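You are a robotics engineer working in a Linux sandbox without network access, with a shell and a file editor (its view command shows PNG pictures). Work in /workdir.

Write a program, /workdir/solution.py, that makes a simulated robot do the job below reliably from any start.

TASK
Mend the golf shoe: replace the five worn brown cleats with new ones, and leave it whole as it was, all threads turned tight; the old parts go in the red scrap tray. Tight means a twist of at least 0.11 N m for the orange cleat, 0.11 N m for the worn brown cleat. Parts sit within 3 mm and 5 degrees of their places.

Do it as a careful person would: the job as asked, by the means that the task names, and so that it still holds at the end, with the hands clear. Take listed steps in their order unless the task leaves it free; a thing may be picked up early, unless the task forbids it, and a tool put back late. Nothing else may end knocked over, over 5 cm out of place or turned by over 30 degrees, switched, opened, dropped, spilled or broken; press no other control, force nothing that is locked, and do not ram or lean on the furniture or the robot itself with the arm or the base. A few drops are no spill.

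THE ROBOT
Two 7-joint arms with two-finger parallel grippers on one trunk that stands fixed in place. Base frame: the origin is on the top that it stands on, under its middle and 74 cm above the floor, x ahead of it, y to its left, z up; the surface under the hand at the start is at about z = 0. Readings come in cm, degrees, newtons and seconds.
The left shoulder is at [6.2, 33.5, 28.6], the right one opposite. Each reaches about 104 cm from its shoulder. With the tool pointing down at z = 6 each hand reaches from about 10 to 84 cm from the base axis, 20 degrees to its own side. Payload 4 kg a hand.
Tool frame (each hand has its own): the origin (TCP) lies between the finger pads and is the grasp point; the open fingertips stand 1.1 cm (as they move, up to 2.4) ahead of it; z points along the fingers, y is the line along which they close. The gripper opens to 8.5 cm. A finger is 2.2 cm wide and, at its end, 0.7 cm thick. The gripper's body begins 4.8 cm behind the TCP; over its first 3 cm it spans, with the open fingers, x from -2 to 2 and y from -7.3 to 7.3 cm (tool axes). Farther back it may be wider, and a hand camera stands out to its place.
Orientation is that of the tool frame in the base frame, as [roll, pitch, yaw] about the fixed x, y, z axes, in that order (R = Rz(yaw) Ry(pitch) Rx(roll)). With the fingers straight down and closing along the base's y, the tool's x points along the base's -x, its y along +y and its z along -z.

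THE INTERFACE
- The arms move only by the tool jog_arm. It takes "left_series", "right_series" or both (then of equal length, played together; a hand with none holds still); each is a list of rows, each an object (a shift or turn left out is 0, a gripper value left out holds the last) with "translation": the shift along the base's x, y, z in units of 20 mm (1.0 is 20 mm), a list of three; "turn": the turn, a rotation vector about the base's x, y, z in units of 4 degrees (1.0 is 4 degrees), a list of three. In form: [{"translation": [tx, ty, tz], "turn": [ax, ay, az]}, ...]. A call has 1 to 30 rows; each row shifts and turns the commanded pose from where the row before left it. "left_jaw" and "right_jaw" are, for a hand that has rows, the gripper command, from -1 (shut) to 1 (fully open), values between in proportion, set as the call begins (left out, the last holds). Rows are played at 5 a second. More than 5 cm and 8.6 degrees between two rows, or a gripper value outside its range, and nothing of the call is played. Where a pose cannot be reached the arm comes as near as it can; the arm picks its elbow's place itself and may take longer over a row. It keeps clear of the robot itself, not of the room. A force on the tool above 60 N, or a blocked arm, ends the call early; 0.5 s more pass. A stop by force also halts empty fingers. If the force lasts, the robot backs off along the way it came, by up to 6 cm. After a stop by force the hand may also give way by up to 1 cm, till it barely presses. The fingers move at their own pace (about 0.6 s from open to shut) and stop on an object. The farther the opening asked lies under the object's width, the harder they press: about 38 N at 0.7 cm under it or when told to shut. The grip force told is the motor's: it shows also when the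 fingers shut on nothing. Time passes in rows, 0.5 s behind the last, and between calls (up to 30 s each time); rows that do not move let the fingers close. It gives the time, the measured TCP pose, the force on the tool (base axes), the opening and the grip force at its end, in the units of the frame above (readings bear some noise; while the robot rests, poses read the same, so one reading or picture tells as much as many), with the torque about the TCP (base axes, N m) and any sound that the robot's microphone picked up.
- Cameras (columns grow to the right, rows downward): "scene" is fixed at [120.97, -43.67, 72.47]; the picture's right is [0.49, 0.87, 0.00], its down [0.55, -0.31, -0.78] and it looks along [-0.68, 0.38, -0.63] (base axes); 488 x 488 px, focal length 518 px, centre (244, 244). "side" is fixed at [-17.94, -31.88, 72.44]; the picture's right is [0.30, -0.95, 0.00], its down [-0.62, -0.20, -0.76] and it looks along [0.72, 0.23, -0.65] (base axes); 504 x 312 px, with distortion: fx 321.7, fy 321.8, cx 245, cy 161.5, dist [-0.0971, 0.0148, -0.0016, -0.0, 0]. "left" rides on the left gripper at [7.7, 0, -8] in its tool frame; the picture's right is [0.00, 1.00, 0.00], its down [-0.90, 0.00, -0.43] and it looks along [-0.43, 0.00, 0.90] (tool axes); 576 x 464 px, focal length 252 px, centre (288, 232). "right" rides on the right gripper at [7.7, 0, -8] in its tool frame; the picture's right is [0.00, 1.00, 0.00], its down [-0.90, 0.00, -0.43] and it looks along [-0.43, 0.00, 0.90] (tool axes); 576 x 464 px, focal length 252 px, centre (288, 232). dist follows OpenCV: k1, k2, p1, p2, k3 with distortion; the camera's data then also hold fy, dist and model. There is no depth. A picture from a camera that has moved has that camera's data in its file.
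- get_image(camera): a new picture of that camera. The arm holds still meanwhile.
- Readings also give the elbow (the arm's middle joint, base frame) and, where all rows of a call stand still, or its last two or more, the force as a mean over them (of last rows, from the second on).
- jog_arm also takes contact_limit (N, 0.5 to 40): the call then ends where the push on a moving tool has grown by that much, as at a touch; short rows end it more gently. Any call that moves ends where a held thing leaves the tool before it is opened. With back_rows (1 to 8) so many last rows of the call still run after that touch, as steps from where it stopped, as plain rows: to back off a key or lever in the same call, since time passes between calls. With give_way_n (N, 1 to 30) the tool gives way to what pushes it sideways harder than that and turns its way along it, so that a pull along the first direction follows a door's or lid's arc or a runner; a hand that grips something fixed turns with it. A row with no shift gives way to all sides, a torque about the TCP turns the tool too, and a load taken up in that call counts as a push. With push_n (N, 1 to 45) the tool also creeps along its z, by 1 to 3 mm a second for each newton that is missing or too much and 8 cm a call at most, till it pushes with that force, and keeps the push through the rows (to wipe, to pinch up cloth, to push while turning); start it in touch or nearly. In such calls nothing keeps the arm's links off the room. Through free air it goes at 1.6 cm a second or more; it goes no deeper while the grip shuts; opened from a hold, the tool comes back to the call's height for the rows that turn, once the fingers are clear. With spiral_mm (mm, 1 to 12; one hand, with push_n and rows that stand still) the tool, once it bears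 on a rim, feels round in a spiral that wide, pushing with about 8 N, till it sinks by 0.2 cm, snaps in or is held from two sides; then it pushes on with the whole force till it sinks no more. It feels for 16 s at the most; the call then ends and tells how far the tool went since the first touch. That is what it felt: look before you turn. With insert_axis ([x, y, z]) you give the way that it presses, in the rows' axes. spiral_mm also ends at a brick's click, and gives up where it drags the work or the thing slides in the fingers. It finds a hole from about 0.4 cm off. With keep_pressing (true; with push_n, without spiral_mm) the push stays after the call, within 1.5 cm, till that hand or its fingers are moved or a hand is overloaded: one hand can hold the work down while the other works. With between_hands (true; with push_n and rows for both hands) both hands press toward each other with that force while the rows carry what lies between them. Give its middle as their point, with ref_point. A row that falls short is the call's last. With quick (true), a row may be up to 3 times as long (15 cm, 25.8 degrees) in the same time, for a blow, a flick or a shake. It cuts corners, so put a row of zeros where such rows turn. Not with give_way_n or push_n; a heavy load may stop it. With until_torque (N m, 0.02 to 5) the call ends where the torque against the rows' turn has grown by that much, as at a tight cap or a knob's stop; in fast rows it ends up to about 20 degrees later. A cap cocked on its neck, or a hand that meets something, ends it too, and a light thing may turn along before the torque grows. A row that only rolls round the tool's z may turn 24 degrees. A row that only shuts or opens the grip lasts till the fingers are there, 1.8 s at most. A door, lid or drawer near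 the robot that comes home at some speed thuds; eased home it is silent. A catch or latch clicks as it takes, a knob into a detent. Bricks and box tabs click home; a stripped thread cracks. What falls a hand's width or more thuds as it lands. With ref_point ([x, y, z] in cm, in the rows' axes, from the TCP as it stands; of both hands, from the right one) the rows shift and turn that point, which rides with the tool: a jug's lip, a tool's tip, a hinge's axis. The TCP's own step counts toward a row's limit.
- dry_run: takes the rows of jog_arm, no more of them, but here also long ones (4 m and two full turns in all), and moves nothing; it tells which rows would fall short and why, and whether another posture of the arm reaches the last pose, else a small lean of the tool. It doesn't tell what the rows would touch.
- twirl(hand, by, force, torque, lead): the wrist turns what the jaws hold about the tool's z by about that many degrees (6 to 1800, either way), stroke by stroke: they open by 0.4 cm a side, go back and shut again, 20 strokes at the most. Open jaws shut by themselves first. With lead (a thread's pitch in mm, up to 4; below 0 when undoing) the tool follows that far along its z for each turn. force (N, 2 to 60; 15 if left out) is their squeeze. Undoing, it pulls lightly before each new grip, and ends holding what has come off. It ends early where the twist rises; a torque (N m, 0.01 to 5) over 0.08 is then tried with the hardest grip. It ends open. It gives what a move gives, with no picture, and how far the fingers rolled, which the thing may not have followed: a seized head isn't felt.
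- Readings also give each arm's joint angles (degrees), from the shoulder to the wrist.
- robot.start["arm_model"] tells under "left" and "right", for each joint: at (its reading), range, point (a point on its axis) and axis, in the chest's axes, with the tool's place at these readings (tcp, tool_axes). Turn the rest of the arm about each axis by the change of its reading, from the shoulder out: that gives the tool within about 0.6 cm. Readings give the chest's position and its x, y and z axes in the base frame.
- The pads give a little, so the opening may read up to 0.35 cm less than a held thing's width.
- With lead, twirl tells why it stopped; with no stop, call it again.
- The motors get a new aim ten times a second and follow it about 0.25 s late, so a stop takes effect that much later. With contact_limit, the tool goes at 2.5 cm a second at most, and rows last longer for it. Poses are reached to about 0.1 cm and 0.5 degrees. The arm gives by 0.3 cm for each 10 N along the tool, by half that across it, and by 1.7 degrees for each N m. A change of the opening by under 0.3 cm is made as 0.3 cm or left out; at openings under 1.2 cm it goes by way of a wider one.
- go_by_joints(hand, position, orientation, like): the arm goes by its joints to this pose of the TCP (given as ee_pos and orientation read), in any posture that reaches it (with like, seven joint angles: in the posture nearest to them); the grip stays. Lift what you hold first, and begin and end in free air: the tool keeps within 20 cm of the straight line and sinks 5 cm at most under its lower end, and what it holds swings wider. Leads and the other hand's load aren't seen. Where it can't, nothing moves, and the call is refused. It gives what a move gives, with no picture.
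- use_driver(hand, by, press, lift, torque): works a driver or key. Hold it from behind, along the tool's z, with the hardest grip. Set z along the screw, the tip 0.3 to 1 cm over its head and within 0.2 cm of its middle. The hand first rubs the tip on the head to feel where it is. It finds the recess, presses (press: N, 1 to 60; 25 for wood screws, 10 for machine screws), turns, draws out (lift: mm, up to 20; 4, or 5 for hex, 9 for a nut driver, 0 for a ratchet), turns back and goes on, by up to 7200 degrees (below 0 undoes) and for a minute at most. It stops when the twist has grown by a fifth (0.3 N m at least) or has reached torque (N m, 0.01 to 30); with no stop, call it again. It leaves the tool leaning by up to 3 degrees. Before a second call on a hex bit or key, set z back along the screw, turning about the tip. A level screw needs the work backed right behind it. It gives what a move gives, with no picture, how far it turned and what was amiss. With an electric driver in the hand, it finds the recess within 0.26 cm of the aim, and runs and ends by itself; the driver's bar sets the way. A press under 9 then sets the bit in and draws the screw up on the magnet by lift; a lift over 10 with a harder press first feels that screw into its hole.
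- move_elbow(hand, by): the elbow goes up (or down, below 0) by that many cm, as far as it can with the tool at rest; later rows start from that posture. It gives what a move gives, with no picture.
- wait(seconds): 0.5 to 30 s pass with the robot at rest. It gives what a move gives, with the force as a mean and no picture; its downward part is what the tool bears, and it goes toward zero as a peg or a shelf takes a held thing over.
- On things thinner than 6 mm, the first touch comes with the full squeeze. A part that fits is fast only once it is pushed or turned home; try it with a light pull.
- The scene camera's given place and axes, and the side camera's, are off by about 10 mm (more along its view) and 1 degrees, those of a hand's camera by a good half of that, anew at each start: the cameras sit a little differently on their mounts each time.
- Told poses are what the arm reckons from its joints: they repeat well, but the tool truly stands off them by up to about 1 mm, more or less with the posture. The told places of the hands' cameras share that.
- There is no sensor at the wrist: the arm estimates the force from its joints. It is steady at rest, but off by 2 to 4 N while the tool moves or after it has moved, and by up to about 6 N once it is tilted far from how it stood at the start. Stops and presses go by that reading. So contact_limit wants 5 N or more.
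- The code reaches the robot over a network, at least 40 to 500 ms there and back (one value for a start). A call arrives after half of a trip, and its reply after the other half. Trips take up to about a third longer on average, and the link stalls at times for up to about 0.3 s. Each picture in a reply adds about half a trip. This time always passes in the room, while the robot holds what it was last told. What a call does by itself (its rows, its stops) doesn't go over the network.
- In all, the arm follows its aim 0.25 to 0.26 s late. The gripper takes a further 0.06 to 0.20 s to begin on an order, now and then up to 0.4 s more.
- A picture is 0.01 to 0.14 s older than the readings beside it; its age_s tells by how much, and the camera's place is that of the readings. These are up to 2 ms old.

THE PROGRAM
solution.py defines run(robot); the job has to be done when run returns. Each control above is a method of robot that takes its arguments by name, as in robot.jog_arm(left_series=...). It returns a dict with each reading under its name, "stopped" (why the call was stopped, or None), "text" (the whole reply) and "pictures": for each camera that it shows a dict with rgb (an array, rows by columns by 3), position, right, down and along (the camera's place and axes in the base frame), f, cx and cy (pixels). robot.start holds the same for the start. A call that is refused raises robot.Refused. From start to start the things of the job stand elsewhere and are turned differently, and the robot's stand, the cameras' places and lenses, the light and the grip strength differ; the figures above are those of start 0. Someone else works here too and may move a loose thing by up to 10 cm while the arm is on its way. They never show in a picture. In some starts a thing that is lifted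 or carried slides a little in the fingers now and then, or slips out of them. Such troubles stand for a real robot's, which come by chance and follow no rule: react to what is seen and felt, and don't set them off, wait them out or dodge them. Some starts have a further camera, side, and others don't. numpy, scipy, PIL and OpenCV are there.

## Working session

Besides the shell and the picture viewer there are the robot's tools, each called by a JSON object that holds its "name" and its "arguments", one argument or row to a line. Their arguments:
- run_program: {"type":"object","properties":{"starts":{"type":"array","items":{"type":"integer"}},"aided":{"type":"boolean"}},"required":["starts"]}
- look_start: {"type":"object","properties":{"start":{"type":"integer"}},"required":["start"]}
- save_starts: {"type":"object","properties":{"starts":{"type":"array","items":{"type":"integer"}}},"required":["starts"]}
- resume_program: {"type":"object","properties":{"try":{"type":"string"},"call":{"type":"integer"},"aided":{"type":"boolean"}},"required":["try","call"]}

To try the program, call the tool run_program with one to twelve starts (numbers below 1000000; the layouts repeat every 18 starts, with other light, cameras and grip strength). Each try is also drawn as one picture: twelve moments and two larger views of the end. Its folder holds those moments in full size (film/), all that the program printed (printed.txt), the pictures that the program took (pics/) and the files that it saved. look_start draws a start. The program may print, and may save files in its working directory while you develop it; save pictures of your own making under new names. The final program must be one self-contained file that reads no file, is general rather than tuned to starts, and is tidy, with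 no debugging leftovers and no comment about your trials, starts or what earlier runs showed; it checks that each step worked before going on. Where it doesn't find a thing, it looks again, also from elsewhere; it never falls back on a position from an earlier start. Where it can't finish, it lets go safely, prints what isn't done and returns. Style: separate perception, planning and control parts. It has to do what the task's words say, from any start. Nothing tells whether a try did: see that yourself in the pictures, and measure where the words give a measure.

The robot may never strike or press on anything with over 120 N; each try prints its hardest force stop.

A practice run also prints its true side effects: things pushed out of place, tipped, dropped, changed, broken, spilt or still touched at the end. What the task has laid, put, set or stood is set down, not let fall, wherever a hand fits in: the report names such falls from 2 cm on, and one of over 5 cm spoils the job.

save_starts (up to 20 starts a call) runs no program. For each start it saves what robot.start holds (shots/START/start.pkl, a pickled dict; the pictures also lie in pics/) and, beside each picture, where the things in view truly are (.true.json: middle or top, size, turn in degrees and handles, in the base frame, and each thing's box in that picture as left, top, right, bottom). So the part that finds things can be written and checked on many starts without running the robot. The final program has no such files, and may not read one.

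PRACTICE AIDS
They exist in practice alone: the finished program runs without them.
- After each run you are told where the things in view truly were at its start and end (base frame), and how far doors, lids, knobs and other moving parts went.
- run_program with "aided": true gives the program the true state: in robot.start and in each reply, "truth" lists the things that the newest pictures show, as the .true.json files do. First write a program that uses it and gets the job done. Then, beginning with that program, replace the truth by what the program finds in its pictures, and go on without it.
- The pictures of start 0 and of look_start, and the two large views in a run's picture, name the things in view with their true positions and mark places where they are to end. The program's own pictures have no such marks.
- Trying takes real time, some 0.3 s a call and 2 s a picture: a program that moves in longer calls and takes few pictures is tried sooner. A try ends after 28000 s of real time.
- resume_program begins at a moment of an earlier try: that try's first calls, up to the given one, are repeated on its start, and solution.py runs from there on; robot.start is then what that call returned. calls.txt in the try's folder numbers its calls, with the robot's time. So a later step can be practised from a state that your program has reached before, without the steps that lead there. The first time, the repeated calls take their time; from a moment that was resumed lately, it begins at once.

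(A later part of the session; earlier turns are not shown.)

View /workdir/tmp/a.png

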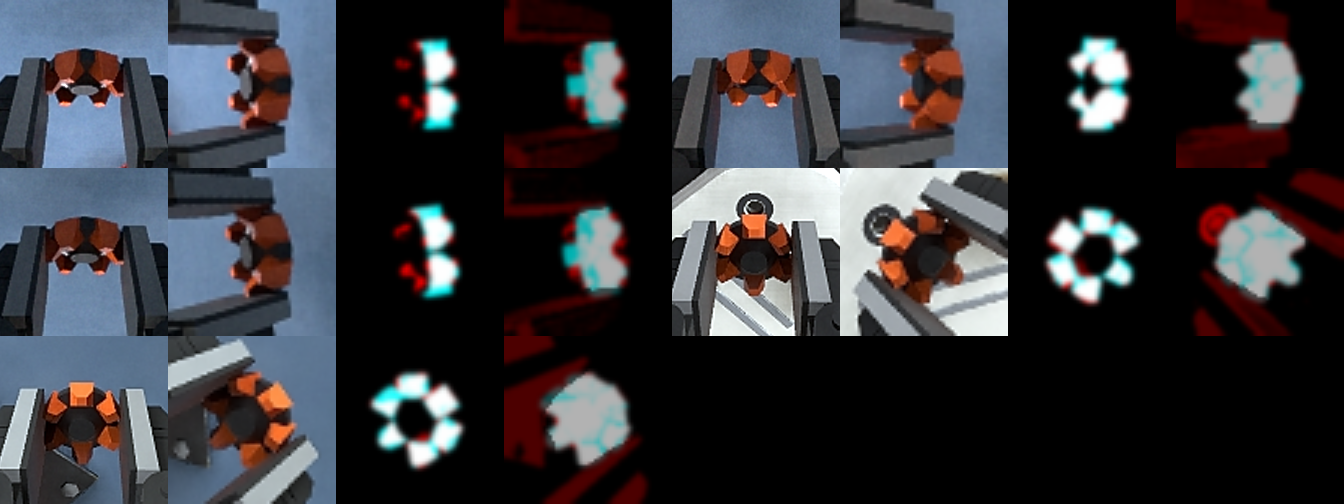

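```bash
cd /workdir && ls && wc -l dev/*.py && cat build.sh && cat tmp/ed.py && cat dev/p1*.py dev/p2*.py
```

```text
__pycache__
build.sh
dev
pics
runs
shots
solution.py
start0
tmp
    43 dev/base.py
    73 dev/dbg.py
    19 dev/e1.py
    37 dev/e2.py
    16 dev/e3.py
     6 dev/e4.py
    14 dev/e5.py
    19 dev/e6.py
    28 dev/e7.py
    23 dev/e8.py
    76 dev/e9.py
   159 dev/p1_common.py
   237 dev/p2_views.py
   227 dev/p3_cleats.py
   216 dev/p4_space.py
   310 dev/p5_layout.py
   115 dev/p6_arm.py
   347 dev/p7_hand.py
   245 dev/p8_job.py
  2210 total
#!/bin/sh
cd /workdir; cat dev/p[0-9]_*.py > solution.py
[ "$1" = dbg ] && cat dev/dbg.py >> solution.py
python -m py_compile solution.py && wc -l solution.py
def sub(f,a,b,n=1):
    f='/workdir/dev/'+f
    import glob
    f=glob.glob(f+'*')[0]
    s=open(f).read(); assert s.count(a)>=1,(f,a); assert n==0 or s.count(a)==1,('many',f,a); open(f,'w').write(s.replace(a,b))
"""Mend a golf shoe: swap its worn brown cleats for new orange ones.

Lengths are in cm, angles in degrees, and places in the robot's base frame.
The file has four parts: the things' shapes, perception, planning and control.
"""
import contextlib
import functools
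import itertools
from dataclasses import dataclass

import cv2
import numpy as np
from scipy.optimize import least_squares, minimize
from scipy.spatial import ConvexHull
from scipy.spatial.transform import Rotation

# ======================================================================================
# Shapes of the things and of the hand
# ======================================================================================

UP = np.array([0.0, 0.0, 1.0])
NEW, WORN, EMPTY = "new", "worn", "empty"

# A cleat's origin is the middle of its head; its z points from the stem to the legs.
CLEAT_RADIUS = 1.25
HEAD_HALF = 0.45
STEM_RADIUS, STEM_LENGTH = 0.28, 0.45
THREAD_TURN, THREAD_LEAD = 270.0, 0.4
# A leg's sections (z, inner radius, outer radius, half width); a worn leg lacks the last.
LEG = [(-0.29, 0.64, 1.18, 0.34), (0.19, 0.64, 1.18, 0.28), (0.45, 0.8, 1.2, 0.08)]
# The stem, the disc and the hub, each as two circles (radius, z).
BODY = [[(STEM_RADIUS, -0.9), (STEM_RADIUS, -0.4)], [(1.09, -0.36), (1.09, -0.29)], [(0.75, -0.29), (0.53, 0.26)]]

# The shoe's origin is on the table under the middle of its sole; its x points to the toe.
SOLE_HEIGHT = 12.5
SOCKETS = np.array([(-11.2, -2.2), (-11.2, 2.2), (2.0, -3.1), (2.0, 3.1),
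                    (7.5, -3.2), (7.5, 3.2), (12.4, 0.0)])
SOLE_HALF_WIDTHS = [(-14.5, 0.9), (-13.6, 2.9), (-11.6, 4.1), (-1.5, 4.5), (3.0, 5.3),
                    (8.0, 5.5), (12.2, 4.1), (14.4, 2.3), (15.1, 0.7)]

TRAY_SIZE, TRAY_WALL, TRAY_FLOOR = (15.0, 12.0, 3.0), 0.5, 0.4
HOLDER_SIZE = (16.0, 10.4, 1.8)
# The leaflet's origin is the middle of its lower edge; its face leans back along y.
LEAFLET_WIDTH, LEAFLET_HEIGHT, LEAFLET_LEAN, LEAFLET_FOOT = 42.0, 26.5, 13.4, 19.3

# The hand, in its tool frame.
FINGER_TIP, FINGER_HALF_WIDTH = 2.35, 1.1
FULL_GAP, WORK_GAP, NARROW_GAP = 8.5, 3.6, 3.2
CAMERA_PLACE = np.array([7.7, 0.0, -8.0])
SIGHT = np.array([-0.3007, 0.0, 0.9537])  # a line of sight just clear of the fingers
WRIST_BACK, UPPER_ARM, FOREARM = 30.95, 42.08, 31.43


def unit(v):
    return np.asarray(v, float) / np.linalg.norm(v)


def wrap(angle, period=360.0):
    return (angle + period / 2) % period - period / 2


def turn_about(rotvec):
    return Rotation.from_rotvec(rotvec, degrees=True).as_matrix()


def rotation_vector(matrix):
    return Rotation.from_matrix(matrix).as_rotvec(degrees=True)


def turn_z(angle):
    c, s = np.cos(np.radians(angle)), np.sin(np.radians(angle))
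    return np.array([[c, -s, 0.0], [s, c, 0.0], [0.0, 0.0, 1.0]])


def azimuth(v):
    return float(np.degrees(np.arctan2(v[1], v[0])))


def angle_between(a, b):
    return float(np.degrees(np.arccos(np.clip(unit(a) @ unit(b), -1, 1))))


def turn_between(a, b):
    """The shortest turn that takes direction a to direction b."""
    hinge = np.cross(a, b)
    return turn_about(hinge * angle_between(a, b) / max(np.linalg.norm(hinge), 1e-9))


def corners(xs, ys, zs):
    return np.array(list(itertools.product(xs, ys, zs)), float)


def ring(radius, z, count=12):
    a = np.linspace(0, 2 * np.pi, count, endpoint=False)
    return np.c_[radius * np.cos(a), radius * np.sin(a), np.full(count, z)]


@dataclass
class Pose:
    """A place and axes; it maps points of its own frame into the base frame."""
    p: np.ndarray
    R: np.ndarray

    @staticmethod
    def flat(x, y, yaw, z=0.0):
        return Pose(np.array([x, y, z], float), turn_z(yaw))

    def __call__(self, points):
        return np.asarray(points, float) @ self.R.T + self.p

    def __matmul__(self, other):
        return Pose(self(other.p), self.R @ other.R)

    def local(self, points):
        return (np.asarray(points, float) - self.p) @ self.R

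    def inverse(self):
        return Pose(-self.p @ self.R, self.R.T)

    def shifted(self, by):
        return Pose(self.p + by, self.R)

    @property
    def axis(self):
        return self.R[:, 2]

    @property
    def yaw(self):
        return azimuth(self.R[:, 0])


class Solid:
    """A convex obstacle."""

    def __init__(self, points, margin=0.0):
        self.planes = np.unique(ConvexHull(points).equations.round(4), axis=0)
        self.planes[:, 3] -= margin
        self.middle = points.mean(0)
        self.radius = np.linalg.norm(points - self.middle, axis=1).max() + margin

    def distance(self, points):
        """Below 0 inside; outside, at most the true distance."""
        return (points @ self.planes[:, :3].T + self.planes[:, 3]).max(-1)

    def entry(self, eye, rays):
        """How far along each ray the solid begins; infinite where the ray misses it."""
        slope = rays @ self.planes[:, :3].T
        reach = -(self.planes[:, :3] @ eye + self.planes[:, 3]) / np.where(slope == 0, 1e-9, slope)
        first, last = np.where(slope < 0, reach, 0).max(-1), np.where(slope >= 0, reach, np.inf).min(-1)
        return np.where(first < last, first, np.inf)


class Trouble(Exception):
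    """A step did not work."""



class Unfinished(Exception):
    """The job cannot be finished."""

# ======================================================================================
# Perception
# ======================================================================================

TABLE_COLOUR = np.array([96.0, 120.0, 148.0], np.float32)


def ramp(x, low, high):
    return np.clip((x - low) / (high - low), 0, 1)


def balance(rgb):
    """Takes out a camera's colour cast and exposure by the blue of the table."""
    image = rgb.astype(np.float32)
    sample = image[::3, ::3].reshape(-1, 3) + 1
    sample = sample[(sample[:, 1] > 45) & (sample[:, 2] > sample[:, 1])]
    if len(sample) < 400:
        return image
    blueness = np.log(sample[:, 2] / sample[:, 0])
    table = sample[blueness > max(0.17, 0.65 * np.percentile(blueness, 90))]
    return image * (TABLE_COLOUR / np.median(table, axis=0)) if len(table) > 400 else image


def colour_map(image, name):
    """How much each pixel has of a named colour, from 0 to 1."""
    r, g, b = cv2.split(image)
    warmth, redness, yellowness = (r - b) / (r + b + 20), (r - g) / (r + g + 20), (g - b) / (r + 10)
    if name == "white":
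        return ramp(np.minimum(r, g), 125, 165) * ramp(abs(warmth), 0.2, 0.12)
    if name == "blue":
        return ramp(warmth, -0.09, -0.15) * ramp(b, 70, 100) * ramp(b, 215, 185)
    if name == "red":
        return ramp(redness, 0.2, 0.35) * ramp(yellowness, 0.13, 0.08)
    if name == "orange":
        return ramp(warmth, 0.15, 0.45) * ramp(redness, 0.12, 0.22) * (1 - colour_map(image, "red"))
    if name == "brown":
        return ramp(warmth, 0.04, 0.12) * ramp(redness, 0.24, 0.15) * ramp(b, 170, 120)
    if name == "black":
        return ramp(warmth, -0.13, -0.07) * ramp(warmth, 0.45, 0.15) * ramp(np.maximum(r, b), 120, 75)
    raise ValueError(name)


def hand_parts(gap):
    """The hand as convex parts, each a set of points in the tool frame."""
    inner, tip = gap / 2, FINGER_TIP - 1.25 * ramp(gap, 3.0, FULL_GAP) ** 2
    width = (-FINGER_HALF_WIDTH, FINGER_HALF_WIDTH)
    parts = []
    for side in (-1, 1):
        mirror = np.array([1, side, 1])
        parts.append(corners(width, (inner, inner + 0.75), (tip - 3.8, tip)) * mirror)
        parts.append(corners(width, (inner + 0.7, inner + 1.4), (tip - 3.8, tip - 0.7)) * mirror)
        parts.append(np.r_[corners((-1.9, 1.9), (inner, inner + 2.4), [tip - 3.9]),
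                           corners((-1.9, 1.9), (0.6, max(6.6, inner + 3.1)), (-7.5, -9.3))] * mirror)
    parts.append(corners((-2, 2), (-3.8, 3.8), (-10, -4.8)))
    parts.append(np.r_[ring(3.9, -10), ring(3.9, -26)])
    parts.append(corners((-5.7, -3), (-1.6, 1.6), (-12.5, -8.7)))
    parts.append(np.r_[corners((6.3, 9.8), (-1.4, 1.4), (-12, -8.3)), corners([3.5], (-1, 1), [-13.2])])
    parts.append(corners((3.5, 8.0), (-4.7, 4.7), (-17.8, -14)))
    return parts


def in_sight(solids, eye, points, allowance=0.7):
    """For each point, whether no solid begins more than the allowance in front of it."""
    span = np.linalg.norm(points - eye, axis=-1)
    rays = (points - eye) / span[..., None]
    return np.min([solid.entry(eye, rays) for solid in solids] + [span], axis=0) > span - allowance


def told_pose(picture):
    axes = np.column_stack([picture[k] for k in ("right", "down", "along")])
    return Pose(np.array(picture["position"], float), Rotation.from_matrix(axes).as_matrix())


class Mount:
    """How a camera truly sits against its told pose, and where in that pose's frame its hand's tool is."""

    def __init__(self, tool=None):
        self.tool, self.error, self.known = tool, np.zeros(6), False

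    def correction(self):
        return Pose(self.error[:3], turn_about(self.error[3:]))


class View:
    """A picture with its camera. Those of a hand's camera also know the tool and the fingers."""

    def __init__(self, picture, mount=None, gap=None):
        self.image = balance(picture["rgb"])
        self.height, self.width = self.image.shape[:2]
        self.told, self.mount, self.gap = told_pose(picture), mount or Mount(), gap
        self.tool = self.told @ mount.tool if mount else None
        self.focal = np.array([picture["f"], picture.get("fy", picture["f"])], float)
        self.centre = np.array([picture["cx"], picture["cy"]], float) - 0.5
        self.distortion = np.array(picture.get("dist", np.zeros(5)), float)
        self.maps = {}
        self.update()

    def update(self):
        """Follows a new estimate of the mount."""
        self.camera = self.told @ self.mount.correction()
        hidden = np.zeros((self.height, self.width), np.uint8)
        if self.tool is not None:
            for part in hand_parts(self.gap)[:7]:
                outline = cv2.convexHull(np.int32(self.project(self.tool(part))))
                cv2.fillConvexPoly(hidden, outline, 1)
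            hidden = cv2.dilate(hidden, np.ones((5, 5) if self.mount.known else (31, 31)))
        self.free = 1 - hidden.astype(np.float32)

    def colour(self, name):
        if name not in self.maps:
            self.maps[name] = colour_map(self.image, name)
        return self.maps[name]

    def project(self, points, camera=None):
        q = (camera or self.camera).local(points)
        xy = np.clip(q[..., :2] / np.maximum(q[..., 2:], 1e-3), -20, 20)
        if self.distortion.any():
            k1, k2, p1, p2, k3 = self.distortion
            x, y = xy[..., 0], xy[..., 1]
            r2 = np.minimum(x * x + y * y, 2.0)
            gain = 1 + r2 * (k1 + r2 * (k2 + r2 * k3))
            xy = np.stack([x * gain + 2 * p1 * x * y + p2 * (r2 + 2 * x * x),
                           y * gain + 2 * p2 * x * y + p1 * (r2 + 2 * y * y)], -1)
        return xy * self.focal + self.centre

    def scale(self, point):
        """Pixels to the cm at a point."""
        return self.focal[0] / max(self.camera.local(point)[2], 1e-3)

    def sample(self, image, points):
        uv = self.project(points).astype(np.float32)
        rows = uv.reshape(-1, uv.shape[-2] if uv.ndim > 1 else 1, 2)
        return cv2.remap(image, rows, None, cv2.INTER_LINEAR).reshape(uv.shape[:-1])

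    def sees(self, points, solids=()):
        """1 for the points in the picture that neither the fingers nor the solids hide, else 0."""
        return self.sample(self.free, points) * in_sight(solids, self.camera.p, points)


# ---- Large things: found by templates of where their colour is and is not -------------

@dataclass
class Template:
    colour: str
    points: np.ndarray
    weights: np.ndarray
    period: float


def flat_template(colour, outline, z, period, spots=()):
    """A flat top: its colour within the outline, but not just outside it or at the spots."""
    grid = corners(np.arange(-18, 18.1, 0.5), np.arange(-9, 9.1, 0.5), [z])
    depth = np.array([cv2.pointPolygonTest(np.float32(outline), (x, y), True) for x, y, _ in grid])
    to_spot = np.array([min((np.hypot(*(q[:2] - s)) for s in spots), default=9) for q in grid])
    groups = [((depth > 0.1) & (to_spot > 1.6), 1.0), ((depth < -0.1) & (depth > -1.7), -0.5 if len(spots) else -1.0),
              (to_spot < 1.0, -0.5)]
    weights = sum(weight * inside / max(inside.sum(), 1) for inside, weight in groups)
    return Template(colour, grid[weights != 0], weights[weights != 0], period)


def rectangle(size):
    return np.array([(-1, -1), (1, -1), (1, 1), (-1, 1)]) * size[:2] / 2


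def leaflet_template():
    """The white face, and what is not white: beside it, in front of it and over it."""
    half = LEAFLET_WIDTH / 2

    def on_face(xs, zs):
        points = corners(xs, [0], zs)
        points[:, 1] = points[:, 2] * LEAFLET_LEAN / LEAFLET_HEIGHT
        return points

    across, levels = np.arange(1 - half, half, 1.0), [0.7, 3, 9, 16, 23, 25.7]
    groups = [(on_face(across, levels[:2]), 0.5), (on_face(across, levels[2:]), 0.5),
              (on_face([-half - 2.5, -half - 1, half + 1, half + 2.5], levels[:4]), -0.35),
              (corners(across, [-2.0, -0.8], [0]), -0.45), (on_face(across, [28.0]), -0.2)]
    return Template("white", np.vstack([g for g, _ in groups]),
                    np.concatenate([np.full(len(g), w / len(g)) for g, w in groups]), 360)


SOLE_OUTLINE = SOLE_HALF_WIDTHS + [(x, -y) for x, y in SOLE_HALF_WIDTHS[::-1]]
SHOE = flat_template("white", SOLE_OUTLINE, SOLE_HEIGHT + 0.2, 360, SOCKETS)
TRAY = flat_template("red", rectangle(TRAY_SIZE), TRAY_SIZE[2] - 0.5, 180)
HOLDER = flat_template("white", rectangle(HOLDER_SIZE), HOLDER_SIZE[2], 180)
LEAFLET = leaflet_template()


def evidence(views, colour, points, solids=()):
    """From -0.5 where the views lack the colour to 0.5 where they all have it; 0 if unseen."""
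    total, count = 0.0, 0.0
    for view in views:
        seen = view.sees(points, solids)
        total = total + seen * (view.sample(view.colour(colour), points) - 0.5)
        count = count + seen
    return total / np.maximum(count, 1)


def agreement(view, template, pose, solids=()):
    """The share of the template that the view shows, and how well that share fits."""
    points, inside = pose(template.points), template.weights > 0
    seen = view.sees(points, solids) * abs(template.weights)
    share = min(seen[part].sum() / abs(template.weights[part]).sum() for part in (inside, ~inside))
    return share, 2 * evidence([view], template.colour, points, solids) @ template.weights / max(seen.sum(), 1e-6)


def locate(views, template, around, within, solids=(), step=0.75):
    """Where the template fits the views best, and how well (1 is perfect)."""
    margin = np.linalg.norm(template.points[:, :2], axis=1).max()
    pad, reach = int(margin / step) + 2, int(within / step)
    line = np.arange(-reach - pad, reach + pad + 1) * step
    x, y = np.meshgrid(around[0] + line, around[1] + line)
    levels = {z: np.float32(evidence(views, template.colour, np.dstack([x, y, np.full_like(x, z)]), solids))
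              for z in np.unique(template.points[:, 2])}
    best = (-1.0, None)
    for yaw in np.arange(0, template.period, 6.0):
        cells = np.int32(np.round((template.points @ turn_z(yaw).T)[:, :2] / step)) + pad
        score = 0
        for z, level in levels.items():
            here = template.points[:, 2] == z
            kernel = np.zeros((2 * pad + 1, 2 * pad + 1), np.float32)
            np.add.at(kernel, (cells[here, 1], cells[here, 0]), template.weights[here])
            score = score + cv2.matchTemplate(level, kernel, cv2.TM_CCORR)
        _, top, _, (i, j) = cv2.minMaxLoc(score)
        if top > best[0]:
            best = (top, np.array([x[0, i + pad], y[j + pad, 0], yaw]))

    def misfit(guess):
        points = Pose.flat(*guess)(template.points)
        return -float(evidence(views, template.colour, points, solids) @ template.weights)

    simplex = best[1] + np.r_[np.zeros((1, 3)), np.diag([0.6, 0.6, 3.0])]
    fit = minimize(misfit, best[1], method="Nelder-Mead",
                   options={"initial_simplex": simplex, "xatol": 0.03, "fatol": 1e-4})
    return Pose.flat(*fit.x), -fit.fun
```

```bash
cd /workdir && cat dev/p3*.py
```

```text
# ---- Cleats: found by drawing them and comparing the drawing with the pictures --------

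@functools.lru_cache(None)
def cleat_parts(kind):
    """The stem, the disc, the hub and the six legs, as convex sets of points."""
    leg = np.vstack([corners((inner, outer), (-half, half), [z]) for z, inner, outer, half in
                     (LEG if kind == NEW else LEG[:2] + LEG[1:2])])
    body = [np.vstack([ring(radius, z, 18) for radius, z in part]) for part in BODY]
    return body + [leg @ turn_z(60 * k).T for k in range(6)]


class Patch:
    """The part of a view around a cleat, in two layers: its legs' colour and its whole shape."""
    SIZE, HALF, FINE = 56, 2.3, 3

    def __init__(self, view, centre, kind, solids=()):
        self.view, self.kind = view, kind
        self.frame = Pose(centre, look_along(centre - view.camera.p))
        line = ((np.arange(self.SIZE) + 0.5) / self.SIZE * 2 - 1) * self.HALF
        x, y = np.meshgrid(line, line)
        points = self.frame(np.dstack([x, y, np.zeros_like(x)]))
        colour = lambda name: view.sample(view.colour(name), points)
        self.weight = view.sample(view.free, points) * ramp(np.hypot(x, y), self.HALF, self.HALF - 0.4)
        self.shown = cv2.erode(np.float32(in_sight(solids, view.camera.p, points, 0.4)), np.ones((3, 3)))
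        if kind == NEW:
            self.layers = np.dstack([colour("orange"), np.minimum(colour("orange") + colour("black"), 1)])
            dark_ground = cv2.dilate(np.float32(colour("black") > 0.5) * (np.hypot(x, y) > 1.9), np.ones((15, 15)))
            self.weights = np.dstack([self.weight, 0.7 * self.weight * (1 - dark_ground)])
        else:
            self.layers, self.weights = colour("brown")[..., None], self.weight[..., None]
        self.layers = self.soften(self.layers)
        self.points, self.eye = points, self.frame.local(view.camera.p)

    @staticmethod
    def soften(layers, blur=0.8):
        return cv2.GaussianBlur(np.float32(layers), (0, 0), blur).reshape(layers.shape)

    def draw(self, pose):
        parts = [self.frame.local(pose(part)) for part in cleat_parts(self.kind)]
        crown = sorted(range(2, 9), key=lambda i: -parts[i][:, 2].mean())
        order = [0, 1] + crown if pose.local(self.view.camera.p)[2] > LEG[0][0] else crown + [1, 0]
        size = self.SIZE * self.FINE
        canvas = np.zeros((size, size, 2), np.uint8)
        for i in order:
            flat = parts[i][:, :2] / (1 - parts[i][:, 2:] / self.eye[2])
            outline = cv2.convexHull(np.int32(((flat / self.HALF + 1) * size / 2 - 0.5) * 16))
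            cv2.fillConvexPoly(canvas, outline, (255 if i > 2 else 0, 255), shift=4)
        drawing = cv2.resize(canvas, (self.SIZE, self.SIZE), interpolation=cv2.INTER_AREA) / np.float32(255)
        drawing = self.soften(drawing if self.kind == NEW else drawing[..., 1:])
        return np.maximum(drawing * self.shown[..., None], np.minimum(drawing, self.layers))

    def misfit(self, pose):
        return ((self.draw(pose) - self.layers) * self.weights).ravel()

    def match(self, pose):
        """1 if the cleat is seen just there, 0 if nothing like it is."""
        drawn, seen = self.draw(pose) * self.weights, self.layers * self.weights
        return float((2 * (drawn * seen).sum((0, 1)) / (1 + (drawn ** 2 + seen ** 2).sum((0, 1)))).min())

    def middle(self):
        """The middle of what has the cleat's colours, and its area in square cm."""
        mass = (self.layers * self.weights).max(-1)
        return (mass[..., None] * self.points).sum((0, 1)) / max(mass.sum(), 1e-6), mass.mean() * 4 * self.HALF ** 2


def look_along(direction):
    """Axes whose z is the direction."""
    z = unit(direction)
    x = unit(np.cross(z, np.eye(3)[np.argmin(abs(z))]))
    return np.column_stack([x, np.cross(z, x), z])


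def fit_cleat(patches, guess, leeway=(1, 1, 1, 30, 30), axes=np.eye(3), rounds=10):
    """Moves the guess till it fits; the leeway is for shifts along the axes and turns about their x and y."""
    steps = np.array([0.04, 0.04, 0.04, 2.0, 2.0, 2.0])
    stiffness = 1.5 * steps / np.r_[leeway, 100]

    def pose_of(x):
        d = x * steps
        return Pose(guess.p + axes @ d[:3], turn_about(axes @ (d[3], d[4], 0)) @ guess.R @ turn_z(d[5]))

    def residuals(x):
        return np.concatenate([patch.misfit(pose_of(x)) for patch in patches] + [x * stiffness])

    x, now = np.zeros(6), residuals(np.zeros(6))
    for _ in range(rounds):
        slopes = np.column_stack([(residuals(x + e) - residuals(x - e)) / 2 for e in np.eye(6)])
        step = np.linalg.solve(slopes.T @ slopes + 0.01 * np.eye(6), -slopes.T @ now)
        tried = min(((x + k * step, residuals(x + k * step)) for k in (0.5, 1, 2)), key=lambda t: t[1] @ t[1])
        if tried[1] @ tried[1] > 0.997 * (now @ now):
            break
        x, now = tried
    return pose_of(x), float(now @ now)


def squared_misfit(patches, pose):
    return sum(np.sum(patch.misfit(pose) ** 2) for patch in patches)


def best_fit(patches, guesses, keep=2, **options):
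    """Fits the most promising guesses; gives the best pose and its worst match."""
    promising = sorted(guesses, key=lambda g: squared_misfit(patches, g))[:keep]
    pose, _ = min((fit_cleat(patches, g, **options) for g in promising), key=lambda fit: fit[1])
    return pose, min(patch.match(pose) for patch in patches)


def spins(centre, axis):
    return [Pose(centre, look_along(axis) @ turn_z(spin)) for spin in (0, 15, 30, 45)]


def centred_patch(view, centre, kind, solids=()):
    """A patch whose middle has been moved across the line of sight onto the cleat's colours."""
    patch = Patch(view, centre, kind, solids)
    for _ in range(3):
        middle, area = patch.middle()
        if area < 0.3:
            break
        patch = Patch(view, middle, kind, solids)
    return patch


def triangulate(patches):
    """The point nearest to the patches' lines of sight."""
    flatten = [np.eye(3) - np.outer(p.frame.axis, p.frame.axis) + 1e-3 * np.eye(3) for p in patches]
    return np.linalg.solve(sum(flatten), sum(f @ p.frame.p for f, p in zip(flatten, patches)))


def find_cleat(views, near, kind, solids):
    """The pose of a loose cleat, however it lies, from views from different sides; and its match."""
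    centre = triangulate([centred_patch(view, near, kind) for view in views])
    axes = [UP, -UP] + [turn_z(bearing) @ turn_about([0, lean, 0]) @ UP
                        for lean in (27, 58, 90, 125, 155) for bearing in range(0, 360, 30)]
    patches = [Patch(view, centre, kind, solids) for view in views]
    guesses = [min(spins(centre, axis), key=lambda g: squared_misfit(patches, g)) for axis in axes]
    pose, _ = best_fit(patches, guesses, 10)
    pose, match = best_fit([Patch(view, pose.p, kind, solids) for view in views], [pose])
    if abs(pose.axis[2]) > np.cos(np.radians(11)):
        pose = Pose(pose.p, turn_between(pose.axis, UP * np.sign(pose.axis[2])) @ pose.R)
    return pose, match


def find_again(view, cleat, kind, solids=(), rise=0.03):
    """A cleat that lies as before, at about the same height and place; and its match."""
    guesses = [g for d in np.r_[ring(0.4, 0, 6), np.zeros((1, 3))] for g in spins(cleat.p + d, cleat.axis)]
    return best_fit([Patch(view, cleat.p, kind, solids)], guesses, leeway=(1, 1, rise, 2, 2))


def find_in_hand(view, expected):
    """A new cleat's pose in the tool frame, and its match."""
    tool = view.tool
    patch = Patch(view, tool(expected.p), NEW)
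    for angles, leeway in ((range(-20, 21, 10), 0.1), (range(-180, 180, 15), 0.5)):
        axes = [turn_about([0, angle, 0]) @ unit(expected.axis * (1, 0, 1)) for angle in angles]
        guesses = [tool @ g for axis in axes for g in spins(expected.p * (1, 0, 1), axis)]
        pose, match = best_fit([patch], guesses, 3, leeway=(2 * leeway, 0.05, leeway, 1, 30), axes=tool.R)
        if match > 0.93:
            break
    return tool.inverse() @ pose, match


def spot_cleats(view, kind, low, high, z, step=0.25):
    """Places at height z, between two corners, where the view shows something like a cleat."""
    x, y = np.meshgrid(np.arange(low[0], high[0], step), np.arange(low[1], high[1], step))
    points = np.dstack([x, y, np.full_like(x, z)])
    u, v = np.meshgrid(*[np.arange(-10, 11) * step] * 2)
    disc, rim = np.hypot(u, v) < 1.2, abs(np.hypot(u, v) - 2.15) < 0.3
    mean = lambda layer, part: cv2.filter2D(layer, -1, np.float32(part / part.sum()))
    colour = lambda name: view.sample(view.colour(name) * view.free, points)
    if kind == WORN:
        brown, ground = colour("brown"), np.minimum(colour("blue") + colour("red") + colour("white"), 1)
        score = mean(brown, disc) - mean(brown, rim) - 3 * mean(colour("orange"), disc) - 0.15
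        score *= mean(ground, rim) > 0.7
    else:
        orange, dark = colour("orange"), colour("black") * (1 - colour("brown"))
        sides = [mean(dark, rim & (u * dx + v * dy > 1.5)) for dx, dy, _ in ring(1, 0, 8)]
        lone = mean(dark + orange, disc) - np.max(sides, axis=0) - 0.25
        score = np.maximum(1.6 * (mean(orange, disc) - mean(orange, rim)), lone * (mean(view.sample(view.free, points), rim) > 0.99))
    score = cv2.GaussianBlur(np.float32(score), (0, 0), 1.5)
    peaks = (score > 0.22) & (score >= cv2.dilate(score, np.uint8(np.hypot(u, v) < 2.1)))
    return [p for p in points[peaks] if is_plain(view, p)]


def is_plain(view, point):
    """Whether the view is near and steep enough to show a cleat at the point."""
    return view.scale(point) > 3.5 and angle_between(view.camera.p - point, UP) < 65


def socket_state(views, socket):
    """What a socket holds, or None if no view shows it."""
    points, amounts = socket + np.r_[ring(0.85, 0.5, 18), ring(1.0, 0.5, 18)], []
    for view in views:
        if view.sample(view.free, points).mean() > 0.7:
            amounts.append([view.sample(view.colour(name), points).mean() for name in ("orange", "brown", "white")])
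    return (NEW, WORN, EMPTY)[int(np.argmax(np.mean(amounts, axis=0) * (1.5, 1, 1)))] if amounts else None


def calibrate(views, shoe):
    """Finds the camera's mount and the shoe's pose from the cleats on the sole; gives that pose and the misfit."""
    mount, seats = views[0].mount, np.c_[SOCKETS, np.full(len(SOCKETS), SOLE_HEIGHT + HEAD_HALF)]
    sightings = []
    for view, seat in itertools.product(views, seats):
        centre = shoe(seat)
        if view.sample(view.free, centre + ring(1.5, 0)).min() > 0.5 and angle_between(view.camera.p - centre, UP) < 62:
            patch = max((centred_patch(view, centre, kind) for kind in (NEW, WORN)),
                        key=lambda p: (p.layers[..., 0] * p.weight).sum())
            across = look_along(patch.frame.axis)
            pose, match = best_fit([patch], spins(patch.frame.p, UP), 1, leeway=(1, 1, 0.02, 0.3, 0.3), axes=across)
            if match > 0.85:
                sightings.append((view, seat, view.project(pose.p)))
    if len(sightings) < 10:
        raise Trouble("too few cleats seen on the sole")

    def pixel_errors(x):
        correction, sole = Pose(x[:3], turn_about(x[3:6])), Pose.flat(*x[6:])
        return np.array([view.project(sole(seat), view.told @ correction) - pixel for view, seat, pixel in sightings])

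    def residuals(x):
        return np.r_[pixel_errors(x).ravel() / 0.5, x[:3] / 0.6, x[3:6] / 0.7, x[9] / 0.1]

    first = np.r_[mount.error, shoe.p[:2], shoe.yaw, 0]
    x = least_squares(residuals, least_squares(residuals, first).x, loss="soft_l1").x
    mount.error, mount.known = x[:6], True
    for view in views:
        view.update()
    return Pose.flat(*x[6:]), float(np.median(np.linalg.norm(pixel_errors(x), axis=1)))
```

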